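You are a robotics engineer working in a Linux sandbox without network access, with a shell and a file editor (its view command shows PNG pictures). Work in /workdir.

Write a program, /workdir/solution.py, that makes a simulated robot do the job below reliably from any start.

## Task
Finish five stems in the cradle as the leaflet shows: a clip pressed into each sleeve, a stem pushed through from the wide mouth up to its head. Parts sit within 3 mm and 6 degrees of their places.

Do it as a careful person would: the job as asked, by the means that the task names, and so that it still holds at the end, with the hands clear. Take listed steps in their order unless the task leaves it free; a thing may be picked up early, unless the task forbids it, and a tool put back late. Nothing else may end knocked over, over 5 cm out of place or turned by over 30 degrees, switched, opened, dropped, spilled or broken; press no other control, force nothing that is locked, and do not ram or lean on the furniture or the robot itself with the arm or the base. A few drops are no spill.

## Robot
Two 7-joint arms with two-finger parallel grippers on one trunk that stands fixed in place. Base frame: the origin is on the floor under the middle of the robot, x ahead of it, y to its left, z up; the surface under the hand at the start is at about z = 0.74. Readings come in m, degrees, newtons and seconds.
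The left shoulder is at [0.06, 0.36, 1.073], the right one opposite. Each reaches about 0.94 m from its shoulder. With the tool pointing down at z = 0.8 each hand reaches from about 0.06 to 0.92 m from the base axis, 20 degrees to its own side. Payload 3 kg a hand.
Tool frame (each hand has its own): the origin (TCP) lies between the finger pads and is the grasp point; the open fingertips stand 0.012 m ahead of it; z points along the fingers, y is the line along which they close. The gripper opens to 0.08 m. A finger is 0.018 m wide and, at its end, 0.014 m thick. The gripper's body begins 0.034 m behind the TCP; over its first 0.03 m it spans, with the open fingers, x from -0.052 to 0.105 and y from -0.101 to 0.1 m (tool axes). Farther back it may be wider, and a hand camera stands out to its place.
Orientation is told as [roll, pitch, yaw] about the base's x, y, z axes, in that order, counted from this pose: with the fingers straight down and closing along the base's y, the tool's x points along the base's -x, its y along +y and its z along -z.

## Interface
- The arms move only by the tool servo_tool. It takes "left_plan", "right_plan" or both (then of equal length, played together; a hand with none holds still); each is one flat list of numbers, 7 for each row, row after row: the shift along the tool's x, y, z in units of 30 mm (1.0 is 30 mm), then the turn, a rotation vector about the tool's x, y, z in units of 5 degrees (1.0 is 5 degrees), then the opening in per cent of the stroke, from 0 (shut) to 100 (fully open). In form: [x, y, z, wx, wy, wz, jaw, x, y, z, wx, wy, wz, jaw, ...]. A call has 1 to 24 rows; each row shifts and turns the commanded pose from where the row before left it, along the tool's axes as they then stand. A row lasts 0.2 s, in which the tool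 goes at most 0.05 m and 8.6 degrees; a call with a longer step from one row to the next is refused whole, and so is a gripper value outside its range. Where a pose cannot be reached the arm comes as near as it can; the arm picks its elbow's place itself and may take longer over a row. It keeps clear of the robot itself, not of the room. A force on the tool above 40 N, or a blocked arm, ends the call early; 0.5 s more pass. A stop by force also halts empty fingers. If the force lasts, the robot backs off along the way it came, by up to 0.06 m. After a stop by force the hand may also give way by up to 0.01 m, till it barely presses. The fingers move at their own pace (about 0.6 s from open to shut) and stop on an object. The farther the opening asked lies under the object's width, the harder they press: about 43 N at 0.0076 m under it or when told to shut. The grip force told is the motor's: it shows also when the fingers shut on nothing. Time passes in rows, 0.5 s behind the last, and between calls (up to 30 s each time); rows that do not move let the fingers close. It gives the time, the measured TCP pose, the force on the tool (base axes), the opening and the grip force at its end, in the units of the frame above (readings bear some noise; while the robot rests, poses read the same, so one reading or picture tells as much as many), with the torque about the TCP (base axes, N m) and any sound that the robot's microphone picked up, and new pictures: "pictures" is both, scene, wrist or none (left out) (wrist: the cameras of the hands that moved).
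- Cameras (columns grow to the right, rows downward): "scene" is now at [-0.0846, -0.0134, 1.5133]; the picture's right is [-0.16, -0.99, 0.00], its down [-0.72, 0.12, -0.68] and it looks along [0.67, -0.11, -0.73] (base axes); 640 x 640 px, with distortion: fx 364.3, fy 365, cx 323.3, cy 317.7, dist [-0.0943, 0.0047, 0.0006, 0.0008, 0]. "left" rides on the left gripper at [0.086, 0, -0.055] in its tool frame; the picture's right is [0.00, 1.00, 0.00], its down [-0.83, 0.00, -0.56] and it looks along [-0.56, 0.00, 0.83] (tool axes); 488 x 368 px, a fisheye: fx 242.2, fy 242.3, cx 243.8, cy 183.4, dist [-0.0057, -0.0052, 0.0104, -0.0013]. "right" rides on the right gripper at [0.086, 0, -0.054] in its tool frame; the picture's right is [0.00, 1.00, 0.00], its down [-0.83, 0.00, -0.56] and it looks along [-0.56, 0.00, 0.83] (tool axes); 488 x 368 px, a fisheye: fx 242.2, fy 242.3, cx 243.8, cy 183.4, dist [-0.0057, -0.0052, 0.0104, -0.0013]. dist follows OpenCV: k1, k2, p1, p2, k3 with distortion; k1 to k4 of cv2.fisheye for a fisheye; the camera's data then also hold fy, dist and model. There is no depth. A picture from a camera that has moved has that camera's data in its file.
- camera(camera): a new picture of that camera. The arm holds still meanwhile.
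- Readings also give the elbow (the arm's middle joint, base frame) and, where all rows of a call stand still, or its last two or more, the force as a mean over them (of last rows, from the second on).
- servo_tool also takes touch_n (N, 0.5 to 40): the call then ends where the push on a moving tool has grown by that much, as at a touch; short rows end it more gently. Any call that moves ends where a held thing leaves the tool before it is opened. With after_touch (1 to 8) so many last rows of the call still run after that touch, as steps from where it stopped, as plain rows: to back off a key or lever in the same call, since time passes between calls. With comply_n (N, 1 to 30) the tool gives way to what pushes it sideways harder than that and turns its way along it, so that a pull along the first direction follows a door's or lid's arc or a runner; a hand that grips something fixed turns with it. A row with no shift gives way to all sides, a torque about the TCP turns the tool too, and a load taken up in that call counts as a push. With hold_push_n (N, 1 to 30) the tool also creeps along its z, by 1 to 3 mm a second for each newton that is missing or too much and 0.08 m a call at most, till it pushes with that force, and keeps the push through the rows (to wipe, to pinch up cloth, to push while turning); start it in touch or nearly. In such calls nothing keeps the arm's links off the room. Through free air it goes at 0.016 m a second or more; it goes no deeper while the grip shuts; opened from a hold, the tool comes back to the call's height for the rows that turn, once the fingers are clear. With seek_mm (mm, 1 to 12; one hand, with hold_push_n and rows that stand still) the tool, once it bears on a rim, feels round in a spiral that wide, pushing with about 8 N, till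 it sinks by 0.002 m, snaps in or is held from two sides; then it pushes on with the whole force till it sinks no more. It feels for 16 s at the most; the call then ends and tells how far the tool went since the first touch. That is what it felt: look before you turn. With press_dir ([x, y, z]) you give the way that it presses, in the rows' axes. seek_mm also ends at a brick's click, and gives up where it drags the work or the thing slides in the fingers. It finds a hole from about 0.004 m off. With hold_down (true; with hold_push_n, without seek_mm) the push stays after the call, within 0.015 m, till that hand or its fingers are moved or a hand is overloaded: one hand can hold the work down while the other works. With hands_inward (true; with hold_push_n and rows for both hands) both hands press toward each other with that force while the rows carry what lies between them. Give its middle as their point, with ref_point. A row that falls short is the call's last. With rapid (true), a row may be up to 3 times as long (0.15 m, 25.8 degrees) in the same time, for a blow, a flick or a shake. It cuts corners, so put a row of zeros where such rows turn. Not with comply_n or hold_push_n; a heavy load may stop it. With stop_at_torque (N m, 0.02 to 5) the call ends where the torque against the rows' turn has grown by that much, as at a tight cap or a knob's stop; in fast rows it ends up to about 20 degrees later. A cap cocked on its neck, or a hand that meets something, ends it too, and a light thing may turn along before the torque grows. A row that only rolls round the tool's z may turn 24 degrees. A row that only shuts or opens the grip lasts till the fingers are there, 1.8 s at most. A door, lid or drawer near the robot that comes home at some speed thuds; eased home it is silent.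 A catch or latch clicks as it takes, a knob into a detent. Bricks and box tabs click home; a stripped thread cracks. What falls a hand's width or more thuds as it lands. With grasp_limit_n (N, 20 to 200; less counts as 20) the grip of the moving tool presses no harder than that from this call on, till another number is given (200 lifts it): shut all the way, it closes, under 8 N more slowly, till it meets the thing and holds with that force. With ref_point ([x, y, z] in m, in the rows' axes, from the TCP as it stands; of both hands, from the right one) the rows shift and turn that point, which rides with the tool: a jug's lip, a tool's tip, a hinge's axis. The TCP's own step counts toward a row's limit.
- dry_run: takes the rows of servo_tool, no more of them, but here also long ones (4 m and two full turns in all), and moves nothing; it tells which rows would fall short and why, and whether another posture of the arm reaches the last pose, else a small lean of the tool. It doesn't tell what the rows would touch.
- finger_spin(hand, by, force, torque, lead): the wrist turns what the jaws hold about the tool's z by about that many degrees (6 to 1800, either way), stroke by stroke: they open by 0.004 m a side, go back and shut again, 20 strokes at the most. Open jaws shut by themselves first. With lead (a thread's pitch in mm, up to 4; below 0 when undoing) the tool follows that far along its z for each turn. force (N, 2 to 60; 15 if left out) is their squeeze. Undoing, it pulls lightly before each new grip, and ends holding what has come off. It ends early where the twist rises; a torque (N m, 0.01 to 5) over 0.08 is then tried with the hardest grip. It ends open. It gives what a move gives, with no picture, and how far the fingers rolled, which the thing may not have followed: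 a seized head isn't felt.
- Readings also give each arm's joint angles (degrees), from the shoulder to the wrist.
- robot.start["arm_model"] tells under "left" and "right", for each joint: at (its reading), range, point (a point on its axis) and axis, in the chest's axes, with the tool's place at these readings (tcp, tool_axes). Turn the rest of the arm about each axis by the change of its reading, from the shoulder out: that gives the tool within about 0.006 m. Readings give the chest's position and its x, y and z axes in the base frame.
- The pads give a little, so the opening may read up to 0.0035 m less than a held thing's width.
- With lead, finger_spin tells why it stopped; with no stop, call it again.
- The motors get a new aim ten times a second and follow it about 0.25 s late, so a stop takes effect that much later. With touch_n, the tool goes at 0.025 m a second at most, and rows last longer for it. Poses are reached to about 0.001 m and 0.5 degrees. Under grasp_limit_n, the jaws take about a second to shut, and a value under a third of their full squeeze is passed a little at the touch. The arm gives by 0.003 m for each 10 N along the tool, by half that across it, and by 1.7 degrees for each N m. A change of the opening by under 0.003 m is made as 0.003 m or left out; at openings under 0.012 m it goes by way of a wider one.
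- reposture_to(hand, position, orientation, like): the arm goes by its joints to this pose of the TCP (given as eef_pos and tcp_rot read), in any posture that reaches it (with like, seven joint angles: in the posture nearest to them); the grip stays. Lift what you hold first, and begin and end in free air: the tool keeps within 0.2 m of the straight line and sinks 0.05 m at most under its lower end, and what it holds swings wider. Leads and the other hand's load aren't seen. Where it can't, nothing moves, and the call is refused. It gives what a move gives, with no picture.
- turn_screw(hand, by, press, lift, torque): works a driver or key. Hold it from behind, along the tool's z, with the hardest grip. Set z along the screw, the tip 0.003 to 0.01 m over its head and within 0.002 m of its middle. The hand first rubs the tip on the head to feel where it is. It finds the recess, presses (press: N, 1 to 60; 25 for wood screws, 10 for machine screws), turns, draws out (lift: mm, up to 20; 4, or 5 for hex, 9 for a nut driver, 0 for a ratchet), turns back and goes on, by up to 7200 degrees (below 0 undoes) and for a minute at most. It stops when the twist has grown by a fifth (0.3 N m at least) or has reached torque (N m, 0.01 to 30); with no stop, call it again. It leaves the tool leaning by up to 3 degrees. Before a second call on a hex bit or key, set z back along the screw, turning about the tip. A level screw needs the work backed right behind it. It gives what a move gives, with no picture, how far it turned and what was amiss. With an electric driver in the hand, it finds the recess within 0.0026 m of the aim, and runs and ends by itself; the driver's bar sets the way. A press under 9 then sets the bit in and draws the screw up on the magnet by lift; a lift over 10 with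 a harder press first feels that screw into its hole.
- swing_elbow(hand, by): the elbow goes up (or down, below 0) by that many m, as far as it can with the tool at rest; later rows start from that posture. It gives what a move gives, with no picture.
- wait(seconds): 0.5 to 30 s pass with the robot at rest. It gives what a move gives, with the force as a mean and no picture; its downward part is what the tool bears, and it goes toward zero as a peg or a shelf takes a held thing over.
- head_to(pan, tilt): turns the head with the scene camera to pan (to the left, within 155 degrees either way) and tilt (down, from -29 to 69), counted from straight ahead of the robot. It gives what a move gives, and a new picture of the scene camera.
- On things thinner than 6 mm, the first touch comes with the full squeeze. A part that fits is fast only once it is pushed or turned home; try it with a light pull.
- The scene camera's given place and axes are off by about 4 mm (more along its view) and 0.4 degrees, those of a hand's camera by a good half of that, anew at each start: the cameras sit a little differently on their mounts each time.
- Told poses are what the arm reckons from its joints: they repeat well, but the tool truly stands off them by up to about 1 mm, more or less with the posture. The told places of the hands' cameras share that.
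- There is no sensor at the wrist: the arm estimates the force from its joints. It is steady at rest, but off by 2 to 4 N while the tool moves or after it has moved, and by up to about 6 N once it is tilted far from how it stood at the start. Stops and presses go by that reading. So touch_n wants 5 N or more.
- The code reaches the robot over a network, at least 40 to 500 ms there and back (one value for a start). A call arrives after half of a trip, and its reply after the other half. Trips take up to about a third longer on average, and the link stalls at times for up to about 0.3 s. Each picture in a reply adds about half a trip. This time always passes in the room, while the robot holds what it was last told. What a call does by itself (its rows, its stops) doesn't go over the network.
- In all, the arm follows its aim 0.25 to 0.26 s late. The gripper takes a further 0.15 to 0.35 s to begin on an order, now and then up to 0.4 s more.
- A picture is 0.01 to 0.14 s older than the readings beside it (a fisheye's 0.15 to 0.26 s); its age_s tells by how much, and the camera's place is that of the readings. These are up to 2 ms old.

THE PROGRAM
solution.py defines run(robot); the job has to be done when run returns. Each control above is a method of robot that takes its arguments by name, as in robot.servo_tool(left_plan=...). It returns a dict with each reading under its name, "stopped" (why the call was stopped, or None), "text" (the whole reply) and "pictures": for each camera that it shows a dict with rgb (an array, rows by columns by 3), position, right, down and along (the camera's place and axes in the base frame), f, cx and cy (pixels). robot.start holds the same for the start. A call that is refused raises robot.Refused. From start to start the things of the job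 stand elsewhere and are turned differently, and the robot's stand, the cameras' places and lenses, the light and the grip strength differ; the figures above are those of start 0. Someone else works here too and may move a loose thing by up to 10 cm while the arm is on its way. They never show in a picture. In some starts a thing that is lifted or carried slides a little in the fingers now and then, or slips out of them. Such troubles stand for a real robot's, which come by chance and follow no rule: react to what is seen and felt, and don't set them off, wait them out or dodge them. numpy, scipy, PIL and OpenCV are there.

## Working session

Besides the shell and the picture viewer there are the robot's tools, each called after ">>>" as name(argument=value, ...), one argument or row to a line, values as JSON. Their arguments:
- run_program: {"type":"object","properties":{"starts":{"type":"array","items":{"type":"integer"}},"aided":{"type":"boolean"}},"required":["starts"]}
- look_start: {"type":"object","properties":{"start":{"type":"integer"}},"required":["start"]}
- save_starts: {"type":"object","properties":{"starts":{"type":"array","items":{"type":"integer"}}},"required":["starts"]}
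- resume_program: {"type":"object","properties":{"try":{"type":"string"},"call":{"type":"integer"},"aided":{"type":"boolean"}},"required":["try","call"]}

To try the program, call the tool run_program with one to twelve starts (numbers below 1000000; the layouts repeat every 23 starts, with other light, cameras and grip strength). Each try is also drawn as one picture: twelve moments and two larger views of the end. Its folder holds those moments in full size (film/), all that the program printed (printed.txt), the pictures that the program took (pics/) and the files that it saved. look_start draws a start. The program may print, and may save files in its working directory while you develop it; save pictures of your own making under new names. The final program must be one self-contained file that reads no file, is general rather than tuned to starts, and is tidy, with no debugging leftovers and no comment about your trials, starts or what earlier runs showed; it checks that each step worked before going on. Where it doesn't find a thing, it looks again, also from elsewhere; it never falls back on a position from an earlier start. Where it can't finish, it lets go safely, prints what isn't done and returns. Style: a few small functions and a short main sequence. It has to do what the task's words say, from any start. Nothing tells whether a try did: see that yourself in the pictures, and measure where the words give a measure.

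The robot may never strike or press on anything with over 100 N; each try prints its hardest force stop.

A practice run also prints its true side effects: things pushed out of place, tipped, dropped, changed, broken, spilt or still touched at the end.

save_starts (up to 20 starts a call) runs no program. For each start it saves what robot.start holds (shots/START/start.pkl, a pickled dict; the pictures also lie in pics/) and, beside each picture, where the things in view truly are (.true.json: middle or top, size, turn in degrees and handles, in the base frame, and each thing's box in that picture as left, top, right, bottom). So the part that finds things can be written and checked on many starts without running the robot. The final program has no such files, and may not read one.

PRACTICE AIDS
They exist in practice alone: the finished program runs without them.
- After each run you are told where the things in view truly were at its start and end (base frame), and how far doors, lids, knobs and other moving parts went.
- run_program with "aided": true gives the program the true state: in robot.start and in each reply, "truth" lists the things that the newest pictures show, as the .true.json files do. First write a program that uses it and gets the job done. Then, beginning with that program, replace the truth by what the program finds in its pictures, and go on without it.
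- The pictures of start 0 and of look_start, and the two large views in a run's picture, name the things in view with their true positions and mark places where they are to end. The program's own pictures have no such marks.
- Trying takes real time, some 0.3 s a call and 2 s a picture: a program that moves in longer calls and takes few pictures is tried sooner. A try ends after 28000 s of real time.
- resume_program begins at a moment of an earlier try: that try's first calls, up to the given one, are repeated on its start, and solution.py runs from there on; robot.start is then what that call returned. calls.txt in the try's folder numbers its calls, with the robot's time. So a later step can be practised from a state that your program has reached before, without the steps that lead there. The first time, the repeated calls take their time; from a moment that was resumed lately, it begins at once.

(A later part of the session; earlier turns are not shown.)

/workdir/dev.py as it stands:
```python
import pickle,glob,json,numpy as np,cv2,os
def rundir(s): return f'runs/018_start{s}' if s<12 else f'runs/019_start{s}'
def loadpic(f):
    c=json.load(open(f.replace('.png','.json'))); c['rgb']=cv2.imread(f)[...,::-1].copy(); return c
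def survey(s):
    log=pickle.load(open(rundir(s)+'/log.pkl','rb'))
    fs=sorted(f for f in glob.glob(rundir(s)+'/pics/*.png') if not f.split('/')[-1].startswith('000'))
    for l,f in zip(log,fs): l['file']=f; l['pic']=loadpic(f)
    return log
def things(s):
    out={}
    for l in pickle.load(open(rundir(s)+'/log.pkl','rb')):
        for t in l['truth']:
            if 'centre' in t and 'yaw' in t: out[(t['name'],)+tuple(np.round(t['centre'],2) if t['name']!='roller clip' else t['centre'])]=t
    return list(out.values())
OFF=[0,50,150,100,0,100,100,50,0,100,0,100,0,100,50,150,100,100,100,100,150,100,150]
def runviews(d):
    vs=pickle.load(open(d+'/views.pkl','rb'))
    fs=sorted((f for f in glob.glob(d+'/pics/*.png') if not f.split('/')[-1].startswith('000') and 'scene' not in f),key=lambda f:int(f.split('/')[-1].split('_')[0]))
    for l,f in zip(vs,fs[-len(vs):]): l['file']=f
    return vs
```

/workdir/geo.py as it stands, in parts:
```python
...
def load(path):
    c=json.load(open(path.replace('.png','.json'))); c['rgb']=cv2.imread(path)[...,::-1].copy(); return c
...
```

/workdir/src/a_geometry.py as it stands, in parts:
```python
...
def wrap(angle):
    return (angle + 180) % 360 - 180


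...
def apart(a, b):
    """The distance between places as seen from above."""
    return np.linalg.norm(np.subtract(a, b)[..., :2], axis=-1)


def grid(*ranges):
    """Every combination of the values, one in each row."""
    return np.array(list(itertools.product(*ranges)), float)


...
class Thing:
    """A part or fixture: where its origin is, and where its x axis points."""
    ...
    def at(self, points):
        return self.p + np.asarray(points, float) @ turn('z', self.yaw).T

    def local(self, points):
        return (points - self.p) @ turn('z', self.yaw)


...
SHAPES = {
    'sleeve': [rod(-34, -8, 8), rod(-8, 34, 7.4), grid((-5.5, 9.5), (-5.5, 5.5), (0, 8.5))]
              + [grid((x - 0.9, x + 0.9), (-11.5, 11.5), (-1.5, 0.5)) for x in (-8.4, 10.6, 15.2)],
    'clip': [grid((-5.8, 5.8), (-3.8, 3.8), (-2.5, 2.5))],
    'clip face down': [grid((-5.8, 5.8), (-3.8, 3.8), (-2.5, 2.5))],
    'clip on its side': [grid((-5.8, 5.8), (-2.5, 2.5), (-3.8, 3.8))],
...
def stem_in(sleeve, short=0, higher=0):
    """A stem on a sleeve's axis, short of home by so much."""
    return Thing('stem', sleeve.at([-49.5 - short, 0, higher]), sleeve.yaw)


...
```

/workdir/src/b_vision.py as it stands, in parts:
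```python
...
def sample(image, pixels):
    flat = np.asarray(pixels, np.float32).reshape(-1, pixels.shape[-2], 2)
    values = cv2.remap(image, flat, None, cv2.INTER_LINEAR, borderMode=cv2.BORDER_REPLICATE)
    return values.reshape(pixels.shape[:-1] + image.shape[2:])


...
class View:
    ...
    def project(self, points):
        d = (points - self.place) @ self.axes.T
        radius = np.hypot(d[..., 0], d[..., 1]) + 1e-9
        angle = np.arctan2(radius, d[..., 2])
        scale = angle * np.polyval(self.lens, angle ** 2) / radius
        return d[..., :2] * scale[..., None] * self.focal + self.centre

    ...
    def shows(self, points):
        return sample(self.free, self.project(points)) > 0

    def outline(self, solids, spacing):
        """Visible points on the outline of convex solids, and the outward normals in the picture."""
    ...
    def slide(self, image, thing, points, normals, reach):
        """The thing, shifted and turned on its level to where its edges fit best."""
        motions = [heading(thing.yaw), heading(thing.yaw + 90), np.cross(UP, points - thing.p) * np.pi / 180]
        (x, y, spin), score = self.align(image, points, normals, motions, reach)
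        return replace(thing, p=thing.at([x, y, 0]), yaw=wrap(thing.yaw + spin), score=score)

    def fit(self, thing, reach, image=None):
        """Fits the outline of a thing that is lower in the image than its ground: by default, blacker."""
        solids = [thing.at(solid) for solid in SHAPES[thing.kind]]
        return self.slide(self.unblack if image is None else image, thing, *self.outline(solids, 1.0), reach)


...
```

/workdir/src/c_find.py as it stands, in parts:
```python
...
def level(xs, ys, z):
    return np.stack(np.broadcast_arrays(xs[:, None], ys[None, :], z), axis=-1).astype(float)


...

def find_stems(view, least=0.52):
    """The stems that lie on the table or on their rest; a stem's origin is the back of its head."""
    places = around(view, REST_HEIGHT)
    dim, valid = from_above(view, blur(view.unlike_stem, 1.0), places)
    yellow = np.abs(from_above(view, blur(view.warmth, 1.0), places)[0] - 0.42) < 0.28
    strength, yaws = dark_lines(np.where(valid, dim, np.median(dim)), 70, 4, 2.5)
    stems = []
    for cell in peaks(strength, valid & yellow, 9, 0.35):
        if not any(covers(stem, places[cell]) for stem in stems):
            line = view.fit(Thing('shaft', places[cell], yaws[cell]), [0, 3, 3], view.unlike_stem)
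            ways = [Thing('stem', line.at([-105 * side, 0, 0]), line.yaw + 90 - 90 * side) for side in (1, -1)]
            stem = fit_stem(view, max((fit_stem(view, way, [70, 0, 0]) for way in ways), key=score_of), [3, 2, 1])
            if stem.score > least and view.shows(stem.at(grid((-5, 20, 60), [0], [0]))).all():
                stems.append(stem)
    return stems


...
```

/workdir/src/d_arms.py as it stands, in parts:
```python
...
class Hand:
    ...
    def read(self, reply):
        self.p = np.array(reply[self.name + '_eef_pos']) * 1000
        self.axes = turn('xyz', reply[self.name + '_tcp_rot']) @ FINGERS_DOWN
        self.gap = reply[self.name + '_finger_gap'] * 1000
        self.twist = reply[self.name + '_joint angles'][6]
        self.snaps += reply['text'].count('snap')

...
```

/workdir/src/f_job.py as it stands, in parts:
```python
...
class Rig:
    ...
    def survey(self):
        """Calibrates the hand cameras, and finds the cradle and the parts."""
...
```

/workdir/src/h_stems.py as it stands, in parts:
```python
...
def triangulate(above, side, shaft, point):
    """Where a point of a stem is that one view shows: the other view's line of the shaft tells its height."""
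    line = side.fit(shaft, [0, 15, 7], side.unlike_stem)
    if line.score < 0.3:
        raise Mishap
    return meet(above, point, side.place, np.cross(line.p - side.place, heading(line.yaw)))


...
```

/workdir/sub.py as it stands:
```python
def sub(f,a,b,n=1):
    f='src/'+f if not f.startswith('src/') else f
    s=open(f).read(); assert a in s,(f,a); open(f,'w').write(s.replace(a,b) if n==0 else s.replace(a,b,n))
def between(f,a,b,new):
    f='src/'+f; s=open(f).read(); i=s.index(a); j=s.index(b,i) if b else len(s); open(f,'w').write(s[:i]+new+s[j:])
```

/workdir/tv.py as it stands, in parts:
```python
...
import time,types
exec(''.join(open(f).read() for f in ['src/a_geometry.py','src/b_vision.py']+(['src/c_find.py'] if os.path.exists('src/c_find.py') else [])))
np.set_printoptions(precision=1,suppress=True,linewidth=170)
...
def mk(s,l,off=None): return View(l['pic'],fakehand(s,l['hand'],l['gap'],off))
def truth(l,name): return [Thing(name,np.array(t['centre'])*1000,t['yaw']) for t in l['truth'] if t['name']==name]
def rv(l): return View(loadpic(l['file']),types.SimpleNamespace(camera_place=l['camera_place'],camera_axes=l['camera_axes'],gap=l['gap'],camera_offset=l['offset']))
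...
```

View /workdir/tmp/m.png

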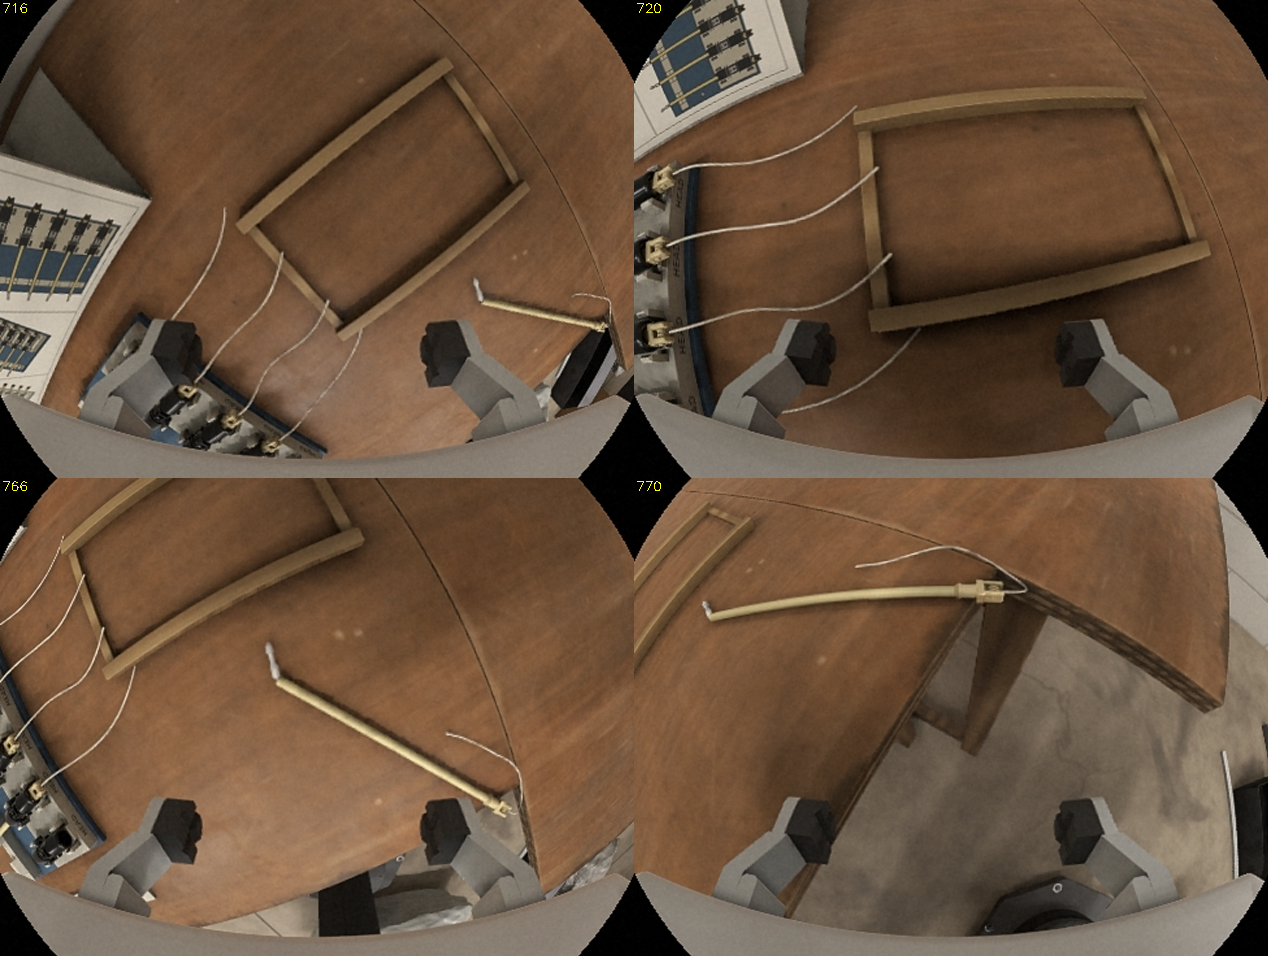

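```bash
cd /workdir && cat > t27.py <<'E'
from tv import *
import sys
for d in sys.argv[1:]:
    vs=pickle.load(open(f'runs/{d}/views.pkl','rb')); prev=None; print(d)
    for l in vs:
        cur=sorted([(tuple(np.round(np.array(t['centre'])*1000).astype(int).tolist()),int(t['yaw']),t['tilt']) for t in l['truth'] if t['name']=='bare stem' and t['centre'][2]<0.762],key=lambda t:-t[0][1])
        if cur and cur!=prev: print('  ',l['call'],l['hand'][0],cur); prev=cur
E
python t27.py 031_start14 032_start14 033_start14 034_start14 035_start14; sed -n '/^\[\(54[3-9]\|55[0-5]\)/p' runs/036_start14/notes.txt | cut -c1-150
```

```text
031_start14
   472 r [((797, -199, 755), -2, 0), ((794, -234, 755), -4, 0), ((791, -270, 755), -5, 0), ((787, -306, 755), -6, 0), ((784, -341, 755), -8, 0)]
   490 l [((794, -234, 755), -4, 0), ((791, -270, 755), -5, 0), ((787, -306, 755), -6, 0), ((784, -341, 755), -8, 0)]
   502 r [((874, -162, 753), 91, 6), ((798, -231, 755), -5, 0), ((791, -250, 755), -5, 90), ((789, -303, 755), -5, 0), ((786, -338, 755), -8, 0)]
032_start14
   472 r [((797, -199, 755), -2, 0), ((794, -234, 755), -4, 0), ((791, -270, 755), -5, 0), ((787, -306, 755), -6, 0), ((784, -341, 755), -8, 0)]
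   489 l [((794, -234, 755), -4, 0), ((791, -268, 755), -3, 0), ((788, -291, 755), 4, 0), ((781, -331, 755), 13, 45)]
   502 r [((794, -227, 755), -4, 135), ((790, -268, 755), -3, 0), ((788, -291, 755), 4, 0), ((781, -329, 755), 14, 45)]
   538 l [((790, -268, 755), -3, 0), ((788, -291, 755), 4, 0), ((781, -329, 755), 14, 45)]
033_start14
   472 r [((797, -199, 755), -2, 0), ((794, -234, 755), -4, 0), ((791, -270, 755), -5, 0), ((787, -306, 755), -6, 0), ((784, -341, 755), -8, 0)]
   484 l [((794, -234, 755), -4, 0), ((791, -270, 755), -5, 0), ((787, -306, 755), -6, 0), ((784, -341, 755), -8, 0)]
034_start14
   471 r [((797, -199, 755), -2, 0), ((794, -234, 755), -4, 0), ((791, -270, 755), -5, 0), ((787, -306, 755), -6, 0), ((784, -341, 755), -8, 0)]
   491 l [((794, -239, 755), -4, 90), ((854, -281, 755), -9, 1), ((789, -305, 755), -7, 0), ((785, -341, 755), -9, 0)]
035_start14
   471 r [((797, -199, 755), -2, 0), ((794, -234, 755), -4, 0), ((791, -270, 755), -5, 0), ((787, -306, 755), -6, 0), ((784, -341, 755), -8, 0)]
   491 l [((794, -234, 755), -4, 0), ((791, -270, 755), -5, 0), ((787, -306, 755), -6, 0), ((784, -341, 755), -8, 0)]
   512 r [((797, -196, 755), -2, 0), ((794, -234, 755), -4, 0), ((791, -270, 755), -5, 0), ((787, -306, 755), -6, 0), ((784, -341, 755), -8, 0)]
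   560 l [((797, -196, 755), -2, 0), ((791, -270, 755), -5, 0), ((787, -306, 755), -6, 0), ((784, -341, 755), -8, 0)]
   612 l [((797, -196, 755), -2, 0), ((787, -306, 755), -6, 0), ((784, -341, 755), -8, 0)]
   651 l [((797, -196, 755), -2, 0), ((784, -341, 755), -8, 0)]
   666 r [((797, -196, 755), -2, 0), ((783, -333, 755), -7, 0)]
[544] l 22 [ 476.4  540.  1019.1] [   0.2    0.5 -146.4] F [0.7 0.3 0.2] gap 80.0   
[544] ## sight_tip [819.  -92.6 773.8] [833.7 -75.9 773.8] true none | [ 818. -194.  775.] y90.0 t0 z[0.771, 0.779] | [815. -18. 776.] y90.0 t0 z[0.76
[545] r 6 [ 797.9 -278.3  781.3] [ -0.2 -20.3  91.1] F [ 0.8 -1.   1.3] gap 10.9   
[546] r 23 [ 815.8 -230.9  780.9] [ -0.1 -20.7  91.2] F [ 0.4 -2.7  1.6] gap 10.9 {'touch_n': 7}  
[546] ## enter True 35s
[547] r 4 [815.8 -80.4 780.4] [ -0.1 -20.8  91.2] F [-0.3 -2.1  1.6] gap 10.9 {'touch_n': 7}  
[548] r 2 [815.9 -80.3 780.7] [ -0.1 -20.8  91.2] F [-0.4 -2.   1.7] gap 10.9   
[549] r 1 [816.  -66.9 780.8] [ -0.1 -20.6  91. ] F [-0.1 -6.7  3.3] gap 10.9 {'touch_n': 7}  
[549] ## thread held [ 1.3 -0.3 -0.8] 48s
[550] r 1 [815.9 -67.  780.5] [ -0.1 -20.8  91.1] F [ 0.4 -1.9  1.8] gap 16.9   
[551] r 4 [815.9 -71.9 804.6] [ -0.1 -20.8  91.2] F [-0.6 -0.2  1. ] gap 16.9   
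[552] r 11 [770.8  -6.  816.2] [  0.   20.  134.9] F [ 0.6 -0.5 -0.7] gap 79.9   
[553] r 1 [771.8  -6.1 814.3] [  0.1  20.  134.9] F [-0.2 -0.1 -0.2] gap 79.9 {'touch_n': 8}  
[554] r 2 [771.8  -6.1 814.5] [  0.   20.  134.9] F [-0.1  0.1 -0.1] gap 79.9   
[555] ## sight_head short 0.8 flat True mid [814.6  36.1 775.5] 90.7 s0.57 true [815.  35. 774.] y90.0 t0 z[0.77, 0.778] sleeve [815. -16. 776.] y90.0
[555] ## insert_stem done 89s
```

```bash
cd /workdir && cat > t28.py <<'E'
from tv import *
rows=[]
def hue(v,stem):
    mid,a,b=[np.median(sample(v.colour,v.project(stem.at(grid(range(30,150,4),[y],[0])))),axis=0) for y in (0,-12,12)]
    return mid, np.minimum(a,b), np.maximum(a,b)
def do(v,l,tag):
    T=truth(l,'bare stem')
    for st in find_stems(v,0.4):
        t=min(T,key=lambda t:apart(t.p,st.at([101.5,0,0])),default=None)
        ok=t is not None and abs(st.local(t.p)[1])<5 and abs(st.local(t.p)[0]-101.5)<20 and abs(wrap(t.yaw-st.yaw))<8
        on=t is not None and any(abs(st.local(u.p)[1])<6 and abs(wrap(2*(u.yaw-st.yaw)))<12 for u in T)
        m,lo,hi=hue(v,st); med=np.median(v.colour[v.free>0],axis=0)
        rows.append((tag,ok,on,st.score,(m[1]-m[0])-(med[1]-med[0]),m[1]-hi[1],m[1]-m[0],m[0]-m[2]))
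for s in range(0,23):
    for l in survey(s):
        if l['hand']=='right': do(mk(s,l),l,s)
for l in runviews('runs/036_start14'):
    if l['hand']=='right' and l['call']>640: do(rv(l),l,l['call'])
R=np.array(rows,float); np.set_printoptions(precision=2)
for name,m in (('true',R[:,1]==1),('on stem',(R[:,1]==0)&(R[:,2]==1)),('false',R[:,2]==0)):
    print(name,m.sum()); print(np.percentile(R[m,3:],[0,2,10,50,90,98,100],axis=0))
print(R[(R[:,2]==0)&(R[:,3]>0.45)])
E
timeout 550 python t28.py
```

```text
true 348
[[ 0.42  0.01 -0.7  -0.2   0.09]
 [ 0.44  0.06  0.4  -0.16  0.24]
 [ 0.51  0.13  0.65 -0.13  0.28]
 [ 0.63  0.21  0.84 -0.08  0.33]
 [ 0.71  0.23  0.92 -0.04  0.44]
 [ 0.73  0.23  1.   -0.03  0.47]
 [ 0.76  0.24  1.03 -0.02  0.51]]
on stem 15
[[ 0.41  0.08  0.24 -0.22  0.24]
 [ 0.41  0.09  0.27 -0.2   0.24]
 [ 0.42  0.1   0.33 -0.13  0.25]
 [ 0.46  0.18  0.76 -0.08  0.31]
 [ 0.52  0.22  0.87 -0.05  0.43]
 [ 0.54  0.22  0.88 -0.05  0.55]
 [ 0.54  0.22  0.88 -0.05  0.59]]
false 42
[[ 0.41 -0.09 -0.31 -0.32 -0.31]
 [ 0.41 -0.07 -0.18 -0.26 -0.3 ]
 [ 0.41 -0.01 -0.1  -0.23  0.08]
 [ 0.44  0.18  0.47 -0.1   0.3 ]
 [ 0.58  0.26  0.74 -0.04  0.6 ]
 [ 0.62  0.43  0.8   0.18  0.62]
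 [ 0.66  0.45  0.81  0.19  0.68]]
[[  9.     0.     0.     0.47  -0.02   0.51  -0.22   0.56]
 [ 21.     0.     0.     0.51   0.26  -0.1   -0.06   0.17]
 [696.     0.     0.     0.54   0.04   0.43  -0.24   0.61]
 [699.     0.     0.     0.52   0.27   0.14  -0.02   0.12]
 [699.     0.     0.     0.51   0.25  -0.15  -0.04   0.07]
 [699.     0.     0.     0.58   0.24  -0.31  -0.05   0.08]
 [716.     0.     0.     0.51   0.09   0.46  -0.22   0.58]
 [723.     0.     0.     0.5    0.08   0.46  -0.23   0.61]
 [730.     0.     0.     0.5    0.09   0.48  -0.23   0.6 ]
 [737.     0.     0.     0.46   0.08   0.48  -0.24   0.59]
 [743.     0.     0.     0.49   0.08   0.46  -0.24   0.61]
 [749.     0.     0.     0.57   0.24   0.14  -0.02   0.04]
 [770.     0.     0.     0.61   0.17   0.62  -0.1    0.4 ]
 [818.     0.     0.     0.58   0.18   0.68  -0.09   0.38]
 [863.     0.     0.     0.6    0.18   0.68  -0.09   0.37]
 [903.     0.     0.     0.5    0.18   0.69  -0.09   0.37]
 [929.     0.     0.     0.66   0.21   0.26  -0.11   0.44]]
```

```bash
cd /workdir && python - <<'E'
import cv2,numpy as np,glob
ims=[]
for s in (0,2,4,7,10,15):
    f=glob.glob(f'shots/{s}/pics/*scene.png')[0]; im=cv2.imread(f)[130:400]; cv2.putText(im,str(s),(2,14),0,0.6,(0,255,255),1); ims.append(im)
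cv2.imwrite('tmp/m.png',np.vstack([np.hstack(ims[i:i+2]) for i in (0,2,4)]))
E
```

```text
(no output)
```

View /workdir/tmp/m.png

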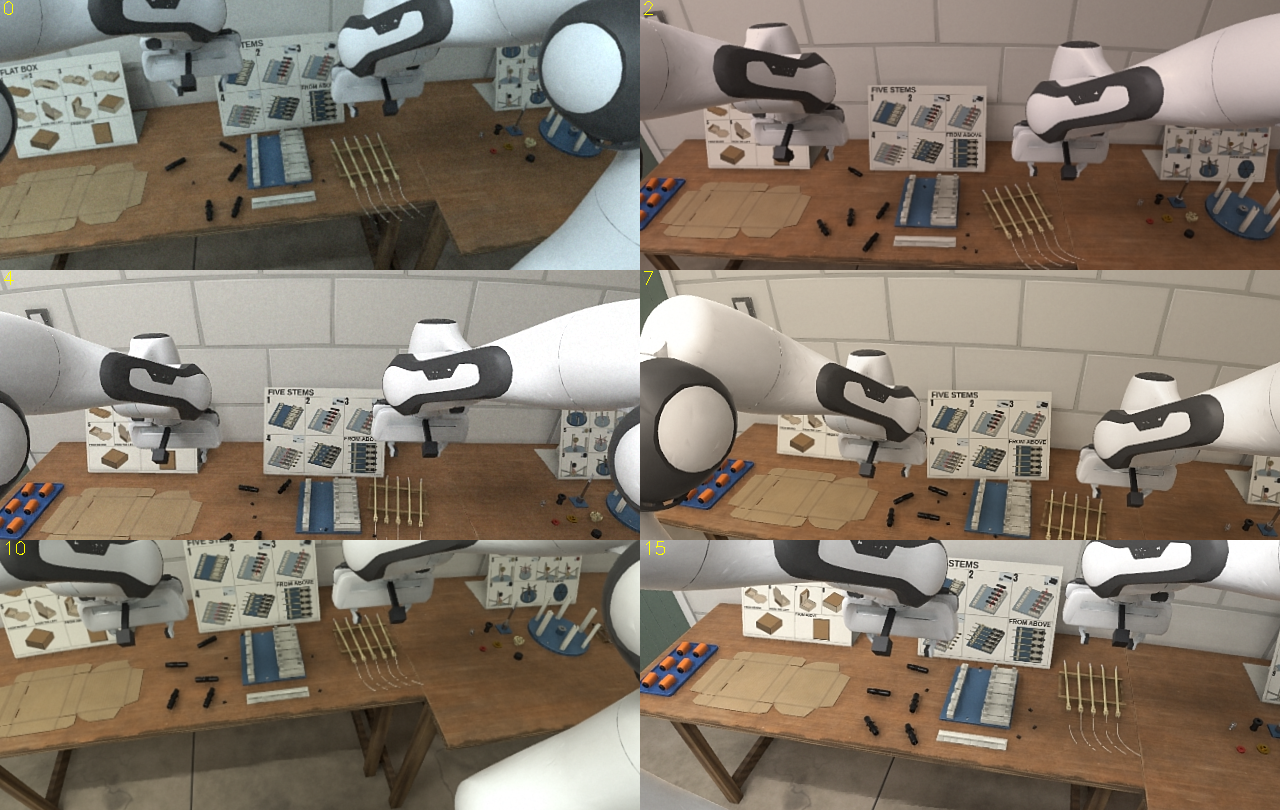

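```bash
cd /workdir && python - <<'E'
from sub import *
sub('c_find.py','''            if stem.score > least and view.shows(stem.at(grid((-5, 20, 60), [0], [0]))).all():
''','''            if stem.score > least and view.shows(stem.at(grid((-5, 20, 60), [0], [0]))).all() and paler(view, stem):
''')
sub('c_find.py','''def find_stems(view''','''def paler(view, stem):
    """Whether what was fitted is of a stem's pale yellow, which the wooden rails of the rest are not."""
    red, green, _ = np.median(sample(view.colour, view.project(stem.at(level(np.arange(30, 150, 4), np.array([-12, 0, 12]), 0)))), axis=0).T
    return (green - red)[1] - (green - red)[::2].min() > 0.17


def fit_tip(view, shaft):
    """The white tip that is hinged to the end of a shaft."""
    hinge, tips = Thing('tip', shaft.at([63, 0, 0]), shaft.yaw), []
    for bend in range(-72, 73, 12):
        solids = [replace(hinge, yaw=hinge.yaw + bend).at(solid) for solid in SHAPES['tip']]
        tip = view.slide(view.warmth - view.colour[..., 2], hinge, *view.outline(solids, 1.0), [12, 0, 8])
        tips.append(replace(tip, yaw=tip.yaw + bend))
    return max(tips, key=score_of)


def find_stems(view''')
E
cat > t29.py <<'E'
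from tv import *
exec(open('src/h_stems.py').read().split('def plan_stem')[0])
class Mishap(Exception): pass
for d,L in (('036',((490,494,860),(502,506,860),(539,543,815),(579,583,770),(625,629,770),(668,672,725),(790,794,680),(835,839,680),(877,881,680),(943,947,680))),('035',((491,495,860),(560,564,860),(612,616,815),(651,655,770)))):
  vs={l['call']:l for l in runviews(f'runs/{d}_start14')}
  for a,b,x in L:
    t=[t for t in vs[b]['truth'] if t['name']=='bare stem' and abs(t['yaw']-90)<20 and t['centre'][1]<-0.1][0]
    sleeve=Thing('sleeve',np.array([x,-17.5,775.5]),90); expected=stem_in(sleeve,228)
    above,side=rv(vs[a]),rv(vs[b])
    line = above.fit(Thing('shaft', expected.at([140, 0, 0]), expected.yaw), [0, 15, 5], above.unlike_stem)
    tip=fit_tip(above,line); h=triangulate(above, side, line, tip.p)
    print(a,np.array(t['centre'])*1000+[0,101.5,0],t['foot_top_z'],'hinge',h,'bend %.0f'%(tip.yaw-line.yaw),'tip %.2f'%tip.score)
def hue(view,stem):
    red, green, _ = np.median(sample(view.colour, view.project(stem.at(level(np.arange(30, 150, 4), np.array([-12, 0, 12]), 0)))), axis=0).T
    return (green - red)[1] - (green - red)[::2].min()
paler=lambda *a:True
rows=[]
def do(v,l,tag):
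    T=truth(l,'bare stem')
    for st in find_stems(v,0.46):
        on=any(abs(st.local(u.p)[1])<12 and abs(wrap(2*(u.yaw-st.yaw)))<12 for u in T)
        rows.append((tag,on,st.score,hue(v,st)))
for s in range(0,23,2):
    for l in survey(s):
        if l['hand']=='right': do(mk(s,l),l,s)
for l in runviews('runs/036_start14'):
    if l['hand']=='right' and l['call']>640: do(rv(l),l,l['call'])
R=np.array(rows,float); np.set_printoptions(precision=2)
print(np.percentile(R[R[:,1]==1,2:],[0,2,10,50,90],axis=0)); print(R[R[:,1]==0])
E
timeout 550 python t29.py
```

```text
490 [862.  -91.5 776. ] [0.77, 0.782] hinge [864.  -91.8 776.4] bend -3 tip 0.86
502 [858.  -91.5 778. ] [0.77, 0.786] hinge [856.4 -90.6 781.3] bend -4 tip 0.80
539 [818.  -92.5 775. ] [0.771, 0.779] hinge [819.8 -92.5 774.5] bend -40 tip 0.83
579 [771.  -94.5 767. ] [0.753, 0.78] hinge [772.6 -97.6 758. ] bend -25 tip 0.71
625 [771.  -91.5 776. ] [0.771, 0.781] hinge [771.6 -90.9 776.9] bend -30 tip 0.86
668 [727.  -93.5 776. ] [0.771, 0.78] hinge [729.1 -93.4 776.5] bend -28 tip 0.88
790 [681.  -93.5 775. ] [0.77, 0.781] hinge [682.5 -93.7 775.1] bend -51 tip 0.77
835 [680.  -94.5 770. ] [0.759, 0.781] hinge [679.7 -95.1 763.8] bend -48 tip 0.77
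877 [681.  -94.5 776. ] [0.771, 0.781] hinge [682.1 -94.4 775.3] bend -47 tip 0.81
943 [681.  -91.5 776. ] [0.771, 0.781] hinge [683.1 -91.4 774.9] bend -9 tip 0.83
491 [861.  -92.5 769. ] [0.758, 0.78] hinge [862.6 -93.3 764.6] bend -7 tip 0.68
560 [860.  -90.5 776. ] [0.77, 0.783] hinge [861.7 -89.6 777.6] bend -24 tip 0.83
612 [818.  -93.5 776. ] [0.771, 0.78] hinge [819.  -93.4 776.4] bend -30 tip 0.86
651 [772.  -93.5 776. ] [0.771, 0.781] hinge [773.9 -92.8 776.7] bend -25 tip 0.86
[[0.46 0.18]
 [0.47 0.19]
 [0.55 0.21]
 [0.64 0.23]
 [0.71 0.24]]
[]
```

```bash
cd /workdir && ls && wc -l src/* && cat build.sh && cat src/a_geometry.py src/b_vision.py
```

```text
build.sh
calib_dev.py
calib_dev2.py
calib_dev3.py
dev.py
exp_head.py
geo.py
lib0.py
lib1.py
mkcp.py
mont.py
pics
runs
shots
solution.py
src
start0
sub.py
t1.py
t10.py
t11.py
t12.py
t13.py
t14.py
t15.py
t16.py
t17.py
t18.py
t19.py
t2.py
t20.py
t21.py
t22.py
t23.py
t24.py
t25.py
t26.py
t27.py
t28.py
t29.py
t3.py
t4.py
t5.py
t6.py
t7.py
t8.py
t9.py
t_cal.py
tmp
tv.py
up.py
  117 src/a_geometry.py
  136 src/b_vision.py
  127 src/base.py
  127 src/base_old.py
  294 src/c_find.py
  108 src/d_arms.py
  206 src/e_plan.py
  106 src/f_job.py
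  164 src/g_steps.py
  213 src/h_stems.py
   40 src/i_main.py
   45 src/survey_exp.py
   17 src/x1.py
   14 src/x2.py
   11 src/x3.py
   19 src/x4.py
   35 src/x5.py
  128 src/z_dev.py
 1907 total
#!/bin/bash
# build.sh [dev files...]
cd /workdir; cat src/a_geometry.py src/b_vision.py src/c_find.py src/d_arms.py src/e_plan.py src/f_job.py $(ls src/g_*.py src/h_*.py src/i_*.py 2>/dev/null) "$@" > solution.py; python -c "import solution" && wc -l solution.py
import itertools
from dataclasses import dataclass, replace

import cv2
import numpy as np
from scipy.ndimage import distance_transform_edt, maximum_filter, minimum_filter
from scipy.spatial.transform import Rotation

UP = np.array([0.0, 0.0, 1.0])
FINGERS_DOWN = np.diag([-1.0, 1.0, -1.0])
TABLE = 740.0


# ---------------------------------------------------------------- geometry

def turn(axes, angles):
    return Rotation.from_euler(axes, angles, degrees=True).as_matrix()


def attitude(angles):
    """Tool axes for (yaw, lean, roll). A positive lean raises the camera's side of the hand."""
    return turn('ZXY', np.asarray(angles, float)[..., [0, 2, 1]]) @ FINGERS_DOWN


def angles_of(axes, rough_yaw):
    yaw, roll, lean = Rotation.from_matrix(axes @ FINGERS_DOWN).as_euler('ZXY', degrees=True)
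    return np.array([rough_yaw + wrap(yaw - rough_yaw), lean, roll])


def unit(vector):
    return vector / np.linalg.norm(vector, axis=-1, keepdims=True)


def wrap(angle):
    return (angle + 180) % 360 - 180


def bearing(vector):
    return np.degrees(np.arctan2(vector[..., 1], vector[..., 0]))


def heading(yaw):
    return np.stack([np.cos(np.radians(yaw)), np.sin(np.radians(yaw)), np.zeros_like(yaw)], axis=-1)


def apart(a, b):
    """The distance between places as seen from above."""
    return np.linalg.norm(np.subtract(a, b)[..., :2], axis=-1)


def grid(*ranges):
    """Every combination of the values, one in each row."""
    return np.array(list(itertools.product(*ranges)), float)


def rod(start, end, radius):
    """The corners of a cylinder along x."""
    ring = [heading(a)[:2] * radius for a in range(0, 360, 20)]
    return np.array([[x, y, z] for x in (start, end) for y, z in ring])


@dataclass(eq=False)
class Thing:
    """A part or fixture: where its origin is, and where its x axis points."""
    kind: str
    p: np.ndarray
    yaw: float
    score: float = 0.0

    def at(self, points):
        return self.p + np.asarray(points, float) @ turn('z', self.yaw).T

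    def local(self, points):
        return (points - self.p) @ turn('z', self.yaw)


# ---------------------------------------------------------------- the parts and the cradle

SHAPES = {
    'sleeve': [rod(-34, -8, 8), rod(-8, 34, 7.4), grid((-5.5, 9.5), (-5.5, 5.5), (0, 8.5))]
              + [grid((x - 0.9, x + 0.9), (-11.5, 11.5), (-1.5, 0.5)) for x in (-8.4, 10.6, 15.2)],
    'clip': [grid((-5.8, 5.8), (-3.8, 3.8), (-2.5, 2.5))],
    'clip face down': [grid((-5.8, 5.8), (-3.8, 3.8), (-2.5, 2.5))],
    'clip on its side': [grid((-5.8, 5.8), (-2.5, 2.5), (-3.8, 3.8))],
    'stem': [grid((0, 15), (-5.75, 5.75), (-4, 4)), rod(15, 26, 4), rod(26, 203, 3.25)],
    'shaft': [rod(-60, 60, 3.25)],
    'tip': [rod(0, 9, 2.7), rod(9, 15, 1.6), rod(15, 22, 2.5)],
    'bar': [grid((-90, 90), (-18, 18), (0, 4)), grid((-90, 90), (-5, 5), (0, 12))],
}
STRIP = (38.0, 112.5)
CRADLE_BLOCKS = [((-116, 116), (-41, 149), 8), ((-113, 113), (-38, 38), 30), ((-113, 113), (112.5, 132), 27),
                 ((-107, 107), (-33, -22), 38), ((-107, 107), (22, 33), 38)]
SEAT_HEIGHT, REST_HEIGHT = TABLE + 35.5, TABLE + 15
MAP_X, MAP_Y = np.arange(400, 1060), np.arange(-660, 700)


def pocket_of(sleeve):
    return Thing('clip', sleeve.at([1.9, 0, 10]), sleeve.yaw)


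def stem_in(sleeve, short=0, higher=0):
    """A stem on a sleeve's axis, short of home by so much."""
    return Thing('stem', sleeve.at([-49.5 - short, 0, higher]), sleeve.yaw)


@dataclass(eq=False)
class Station:
    """A seat of the cradle, and what has been put together in it."""
    seat: Thing
    sleeve: Thing = None
    clip: bool = False
    stem: bool = False

    def parts(self):
        if not self.sleeve:
            return []
        return [self.sleeve] + [pocket_of(self.sleeve)] * self.clip + [stem_in(self.sleeve)] * self.stem


# ---------------------------------------------------------------- pictures

PAD_BIAS = np.array([3.05, -0.03, -2.01])


def finger_solids(gap):
    """Pads and links of both fingers, in the tool's axes."""
    sections = [(12, 0, 14), (-6, 0, 15), (-20, 12, 28), (-34, 12, 28)]
    rings = [grid((-9, 9), (gap / 2 + inner, gap / 2 + outer), [z]) for z, inner, outer in sections]
    return [np.vstack(pair) * [1, side, 1] for pair in zip(rings, rings[1:]) for side in (1, -1)]


def sample(image, pixels):
    flat = np.asarray(pixels, np.float32).reshape(-1, pixels.shape[-2], 2)
    values = cv2.remap(image, flat, None, cv2.INTER_LINEAR, borderMode=cv2.BORDER_REPLICATE)
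    return values.reshape(pixels.shape[:-1] + image.shape[2:])


def blur(image, sigma):
    return cv2.GaussianBlur(image, (0, 0), sigma)


def camera_pose(picture):
    return np.array(picture['position']) * 1000, np.array([picture[key] for key in ('right', 'down', 'along')])


class View:
    """A hand camera's picture, with the pose of the hand that took it."""

    def __init__(self, picture, hand):
        self.picture, self.hand = picture, hand
        given_place, self.axes = camera_pose(picture)
        self.tool_axes, self.gap = self.axes.T @ hand.camera_axes, hand.gap
        self.tcp = given_place - self.tool_axes @ hand.camera_place
        self.place = given_place + self.tool_axes @ hand.camera_offset
        self.focal = np.array([picture['f'], picture['fy']])
        self.centre = np.array([picture['cx'], picture['cy']])
        self.lens = np.r_[picture['dist'][::-1], 1.0]
        self.colour = np.log(blur(picture['rgb'].astype(np.float32), 0.5) + 10)
        self.light = self.colour.max(axis=2)
        self.warmth = self.colour[..., 0] - self.colour[..., 2]
        self.unblack = self.light + 0.6 * np.abs(self.warmth - 0.1)
        self.unlike_stem = -self.colour[..., 1]
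        self.free = self.free_of_hand()

    def project(self, points):
        d = (points - self.place) @ self.axes.T
        radius = np.hypot(d[..., 0], d[..., 1]) + 1e-9
        angle = np.arctan2(radius, d[..., 2])
        scale = angle * np.polyval(self.lens, angle ** 2) / radius
        return d[..., :2] * scale[..., None] * self.focal + self.centre

    def from_tool(self, points):
        return self.tcp + points @ self.tool_axes.T

    def free_of_hand(self):
        mask = np.zeros(self.light.shape, np.uint8)
        cv2.circle(mask, self.centre.astype(int).tolist(), int(self.focal[0]), 1, -1)
        mask[[0, -1]] = 0
        body = [grid((-21, 21), (y, y + 20), (-34, -60)) for y in range(-100, 100, 20)]
        for solid in finger_solids(self.gap) + body:
            hull = cv2.convexHull(self.project(self.from_tool(solid)).round().astype(np.int32))
            cv2.fillConvexPoly(mask, hull, 0)
        return cv2.erode(mask, np.ones((3, 3)))

    def shows(self, points):
        return sample(self.free, self.project(points)) > 0

    def outline(self, solids, spacing):
        """Visible points on the outline of convex solids, and the outward normals in the picture."""
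        pixels = [self.project(solid).astype(np.float32) for solid in solids]
        hulls = [cv2.convexHull(corners, returnPoints=False).ravel() for corners in pixels]
        points, normals = [], []
        for solid, corners, hull in zip(solids, pixels, hulls):
            for a, b in zip(hull, np.roll(hull, -1)):
                count = max(round(np.linalg.norm(solid[b] - solid[a]) / spacing), 1)
                along = corners[b] - corners[a]
                if np.linalg.norm(along) > 0.8:
                    points += list(solid[a] + np.outer((np.arange(count) + 0.5) / count, solid[b] - solid[a]))
                    normals += [np.array([along[1], -along[0]]) / np.linalg.norm(along)] * count
        points, normals = np.array(points), np.array(normals)
        beside = self.project(points) + normals
        keep = self.shows(points)
        for corners, hull in zip(pixels, hulls):
            keep &= [cv2.pointPolygonTest(corners[hull], pixel, False) < 0 for pixel in beside.tolist()]
        return points[keep], normals[keep]

    def align(self, image, points, normals, motions, reach):
        """How far along each motion the edges fit the image's outward rises best, and how well."""
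        if len(points) < 6:
            return np.zeros(len(motions)), 0.0
        motions = np.array([np.broadcast_to(motion, points.shape) for motion in motions])
        per_pixel = 1 / np.linalg.norm(self.project(points + motions) - self.project(points), axis=2).mean(axis=1)
        counts = np.ceil(np.divide(reach, 1.5 * per_pixel))
        stages = [(grid(*[np.arange(-n, n + 1) for n in counts]) * 1.5, 1.2, 1.8)]
        stages += [(grid(*[range(-2, 3) if n else [0] for n in counts]) * step, 0.6, 1.1) for step in (0.6, 0.25, 0.1)]
        best = np.zeros(len(motions))
        for steps, sigma, width in stages:
            trials, smooth = best + steps * per_pixel, blur(image, sigma)
            pixels = self.project(points + np.tensordot(trials, motions, 1))
            rise = sample(smooth, pixels + normals * width) - sample(smooth, pixels - normals * width)
            scores = np.tanh(rise / 0.6).mean(axis=1)
            best = trials[scores.argmax()]
        return best, scores.max()

    def slide(self, image, thing, points, normals, reach):
        """The thing, shifted and turned on its level to where its edges fit best."""
        motions = [heading(thing.yaw), heading(thing.yaw + 90), np.cross(UP, points - thing.p) * np.pi / 180]
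        (x, y, spin), score = self.align(image, points, normals, motions, reach)
        return replace(thing, p=thing.at([x, y, 0]), yaw=wrap(thing.yaw + spin), score=score)

    def fit(self, thing, reach, image=None):
        """Fits the outline of a thing that is lower in the image than its ground: by default, blacker."""
        solids = [thing.at(solid) for solid in SHAPES[thing.kind]]
        return self.slide(self.unblack if image is None else image, thing, *self.outline(solids, 1.0), reach)


def camera_offset(view):
    """How far the camera sits from its given place, from the edges of the open pads."""
    points, outward = [], []
    for side in (1, -1):
        edges = [((8, 8.1, -5), (7.9, 8.1, 9.9), (0, 1, 0)), ((-8, 6.9, -5), (8, 6.7, -5), (0, 1, 0)),
                 ((-8, 1, -5), (-8, 6.9, -5), (0, 0, -1)), ((7.9, 2, 9.9), (7.9, 8.1, 9.9), (0, 0, 1))]
        for start, end, away in edges:
            line = (np.linspace(start, end, 16)[2:-2] + [0, view.gap / 2, 0]) * [1, side, 1]
            pixels = view.project(view.from_tool(line))
            normal = np.gradient(pixels, axis=0)[:, ::-1] * [1, -1]
            beyond = view.project(view.from_tool(line + np.multiply(away, [1, side, 1]) * 0.1)) - pixels
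            normal *= np.sign((normal * beyond).sum(axis=1, keepdims=True))
            points.append(line + PAD_BIAS)
            outward.append(normal / np.linalg.norm(normal, axis=1, keepdims=True))
    shift, score = view.align(view.light, view.from_tool(np.vstack(points)), np.vstack(outward),
                              view.tool_axes.T, [7, 6, 7])
    return -shift, score
```

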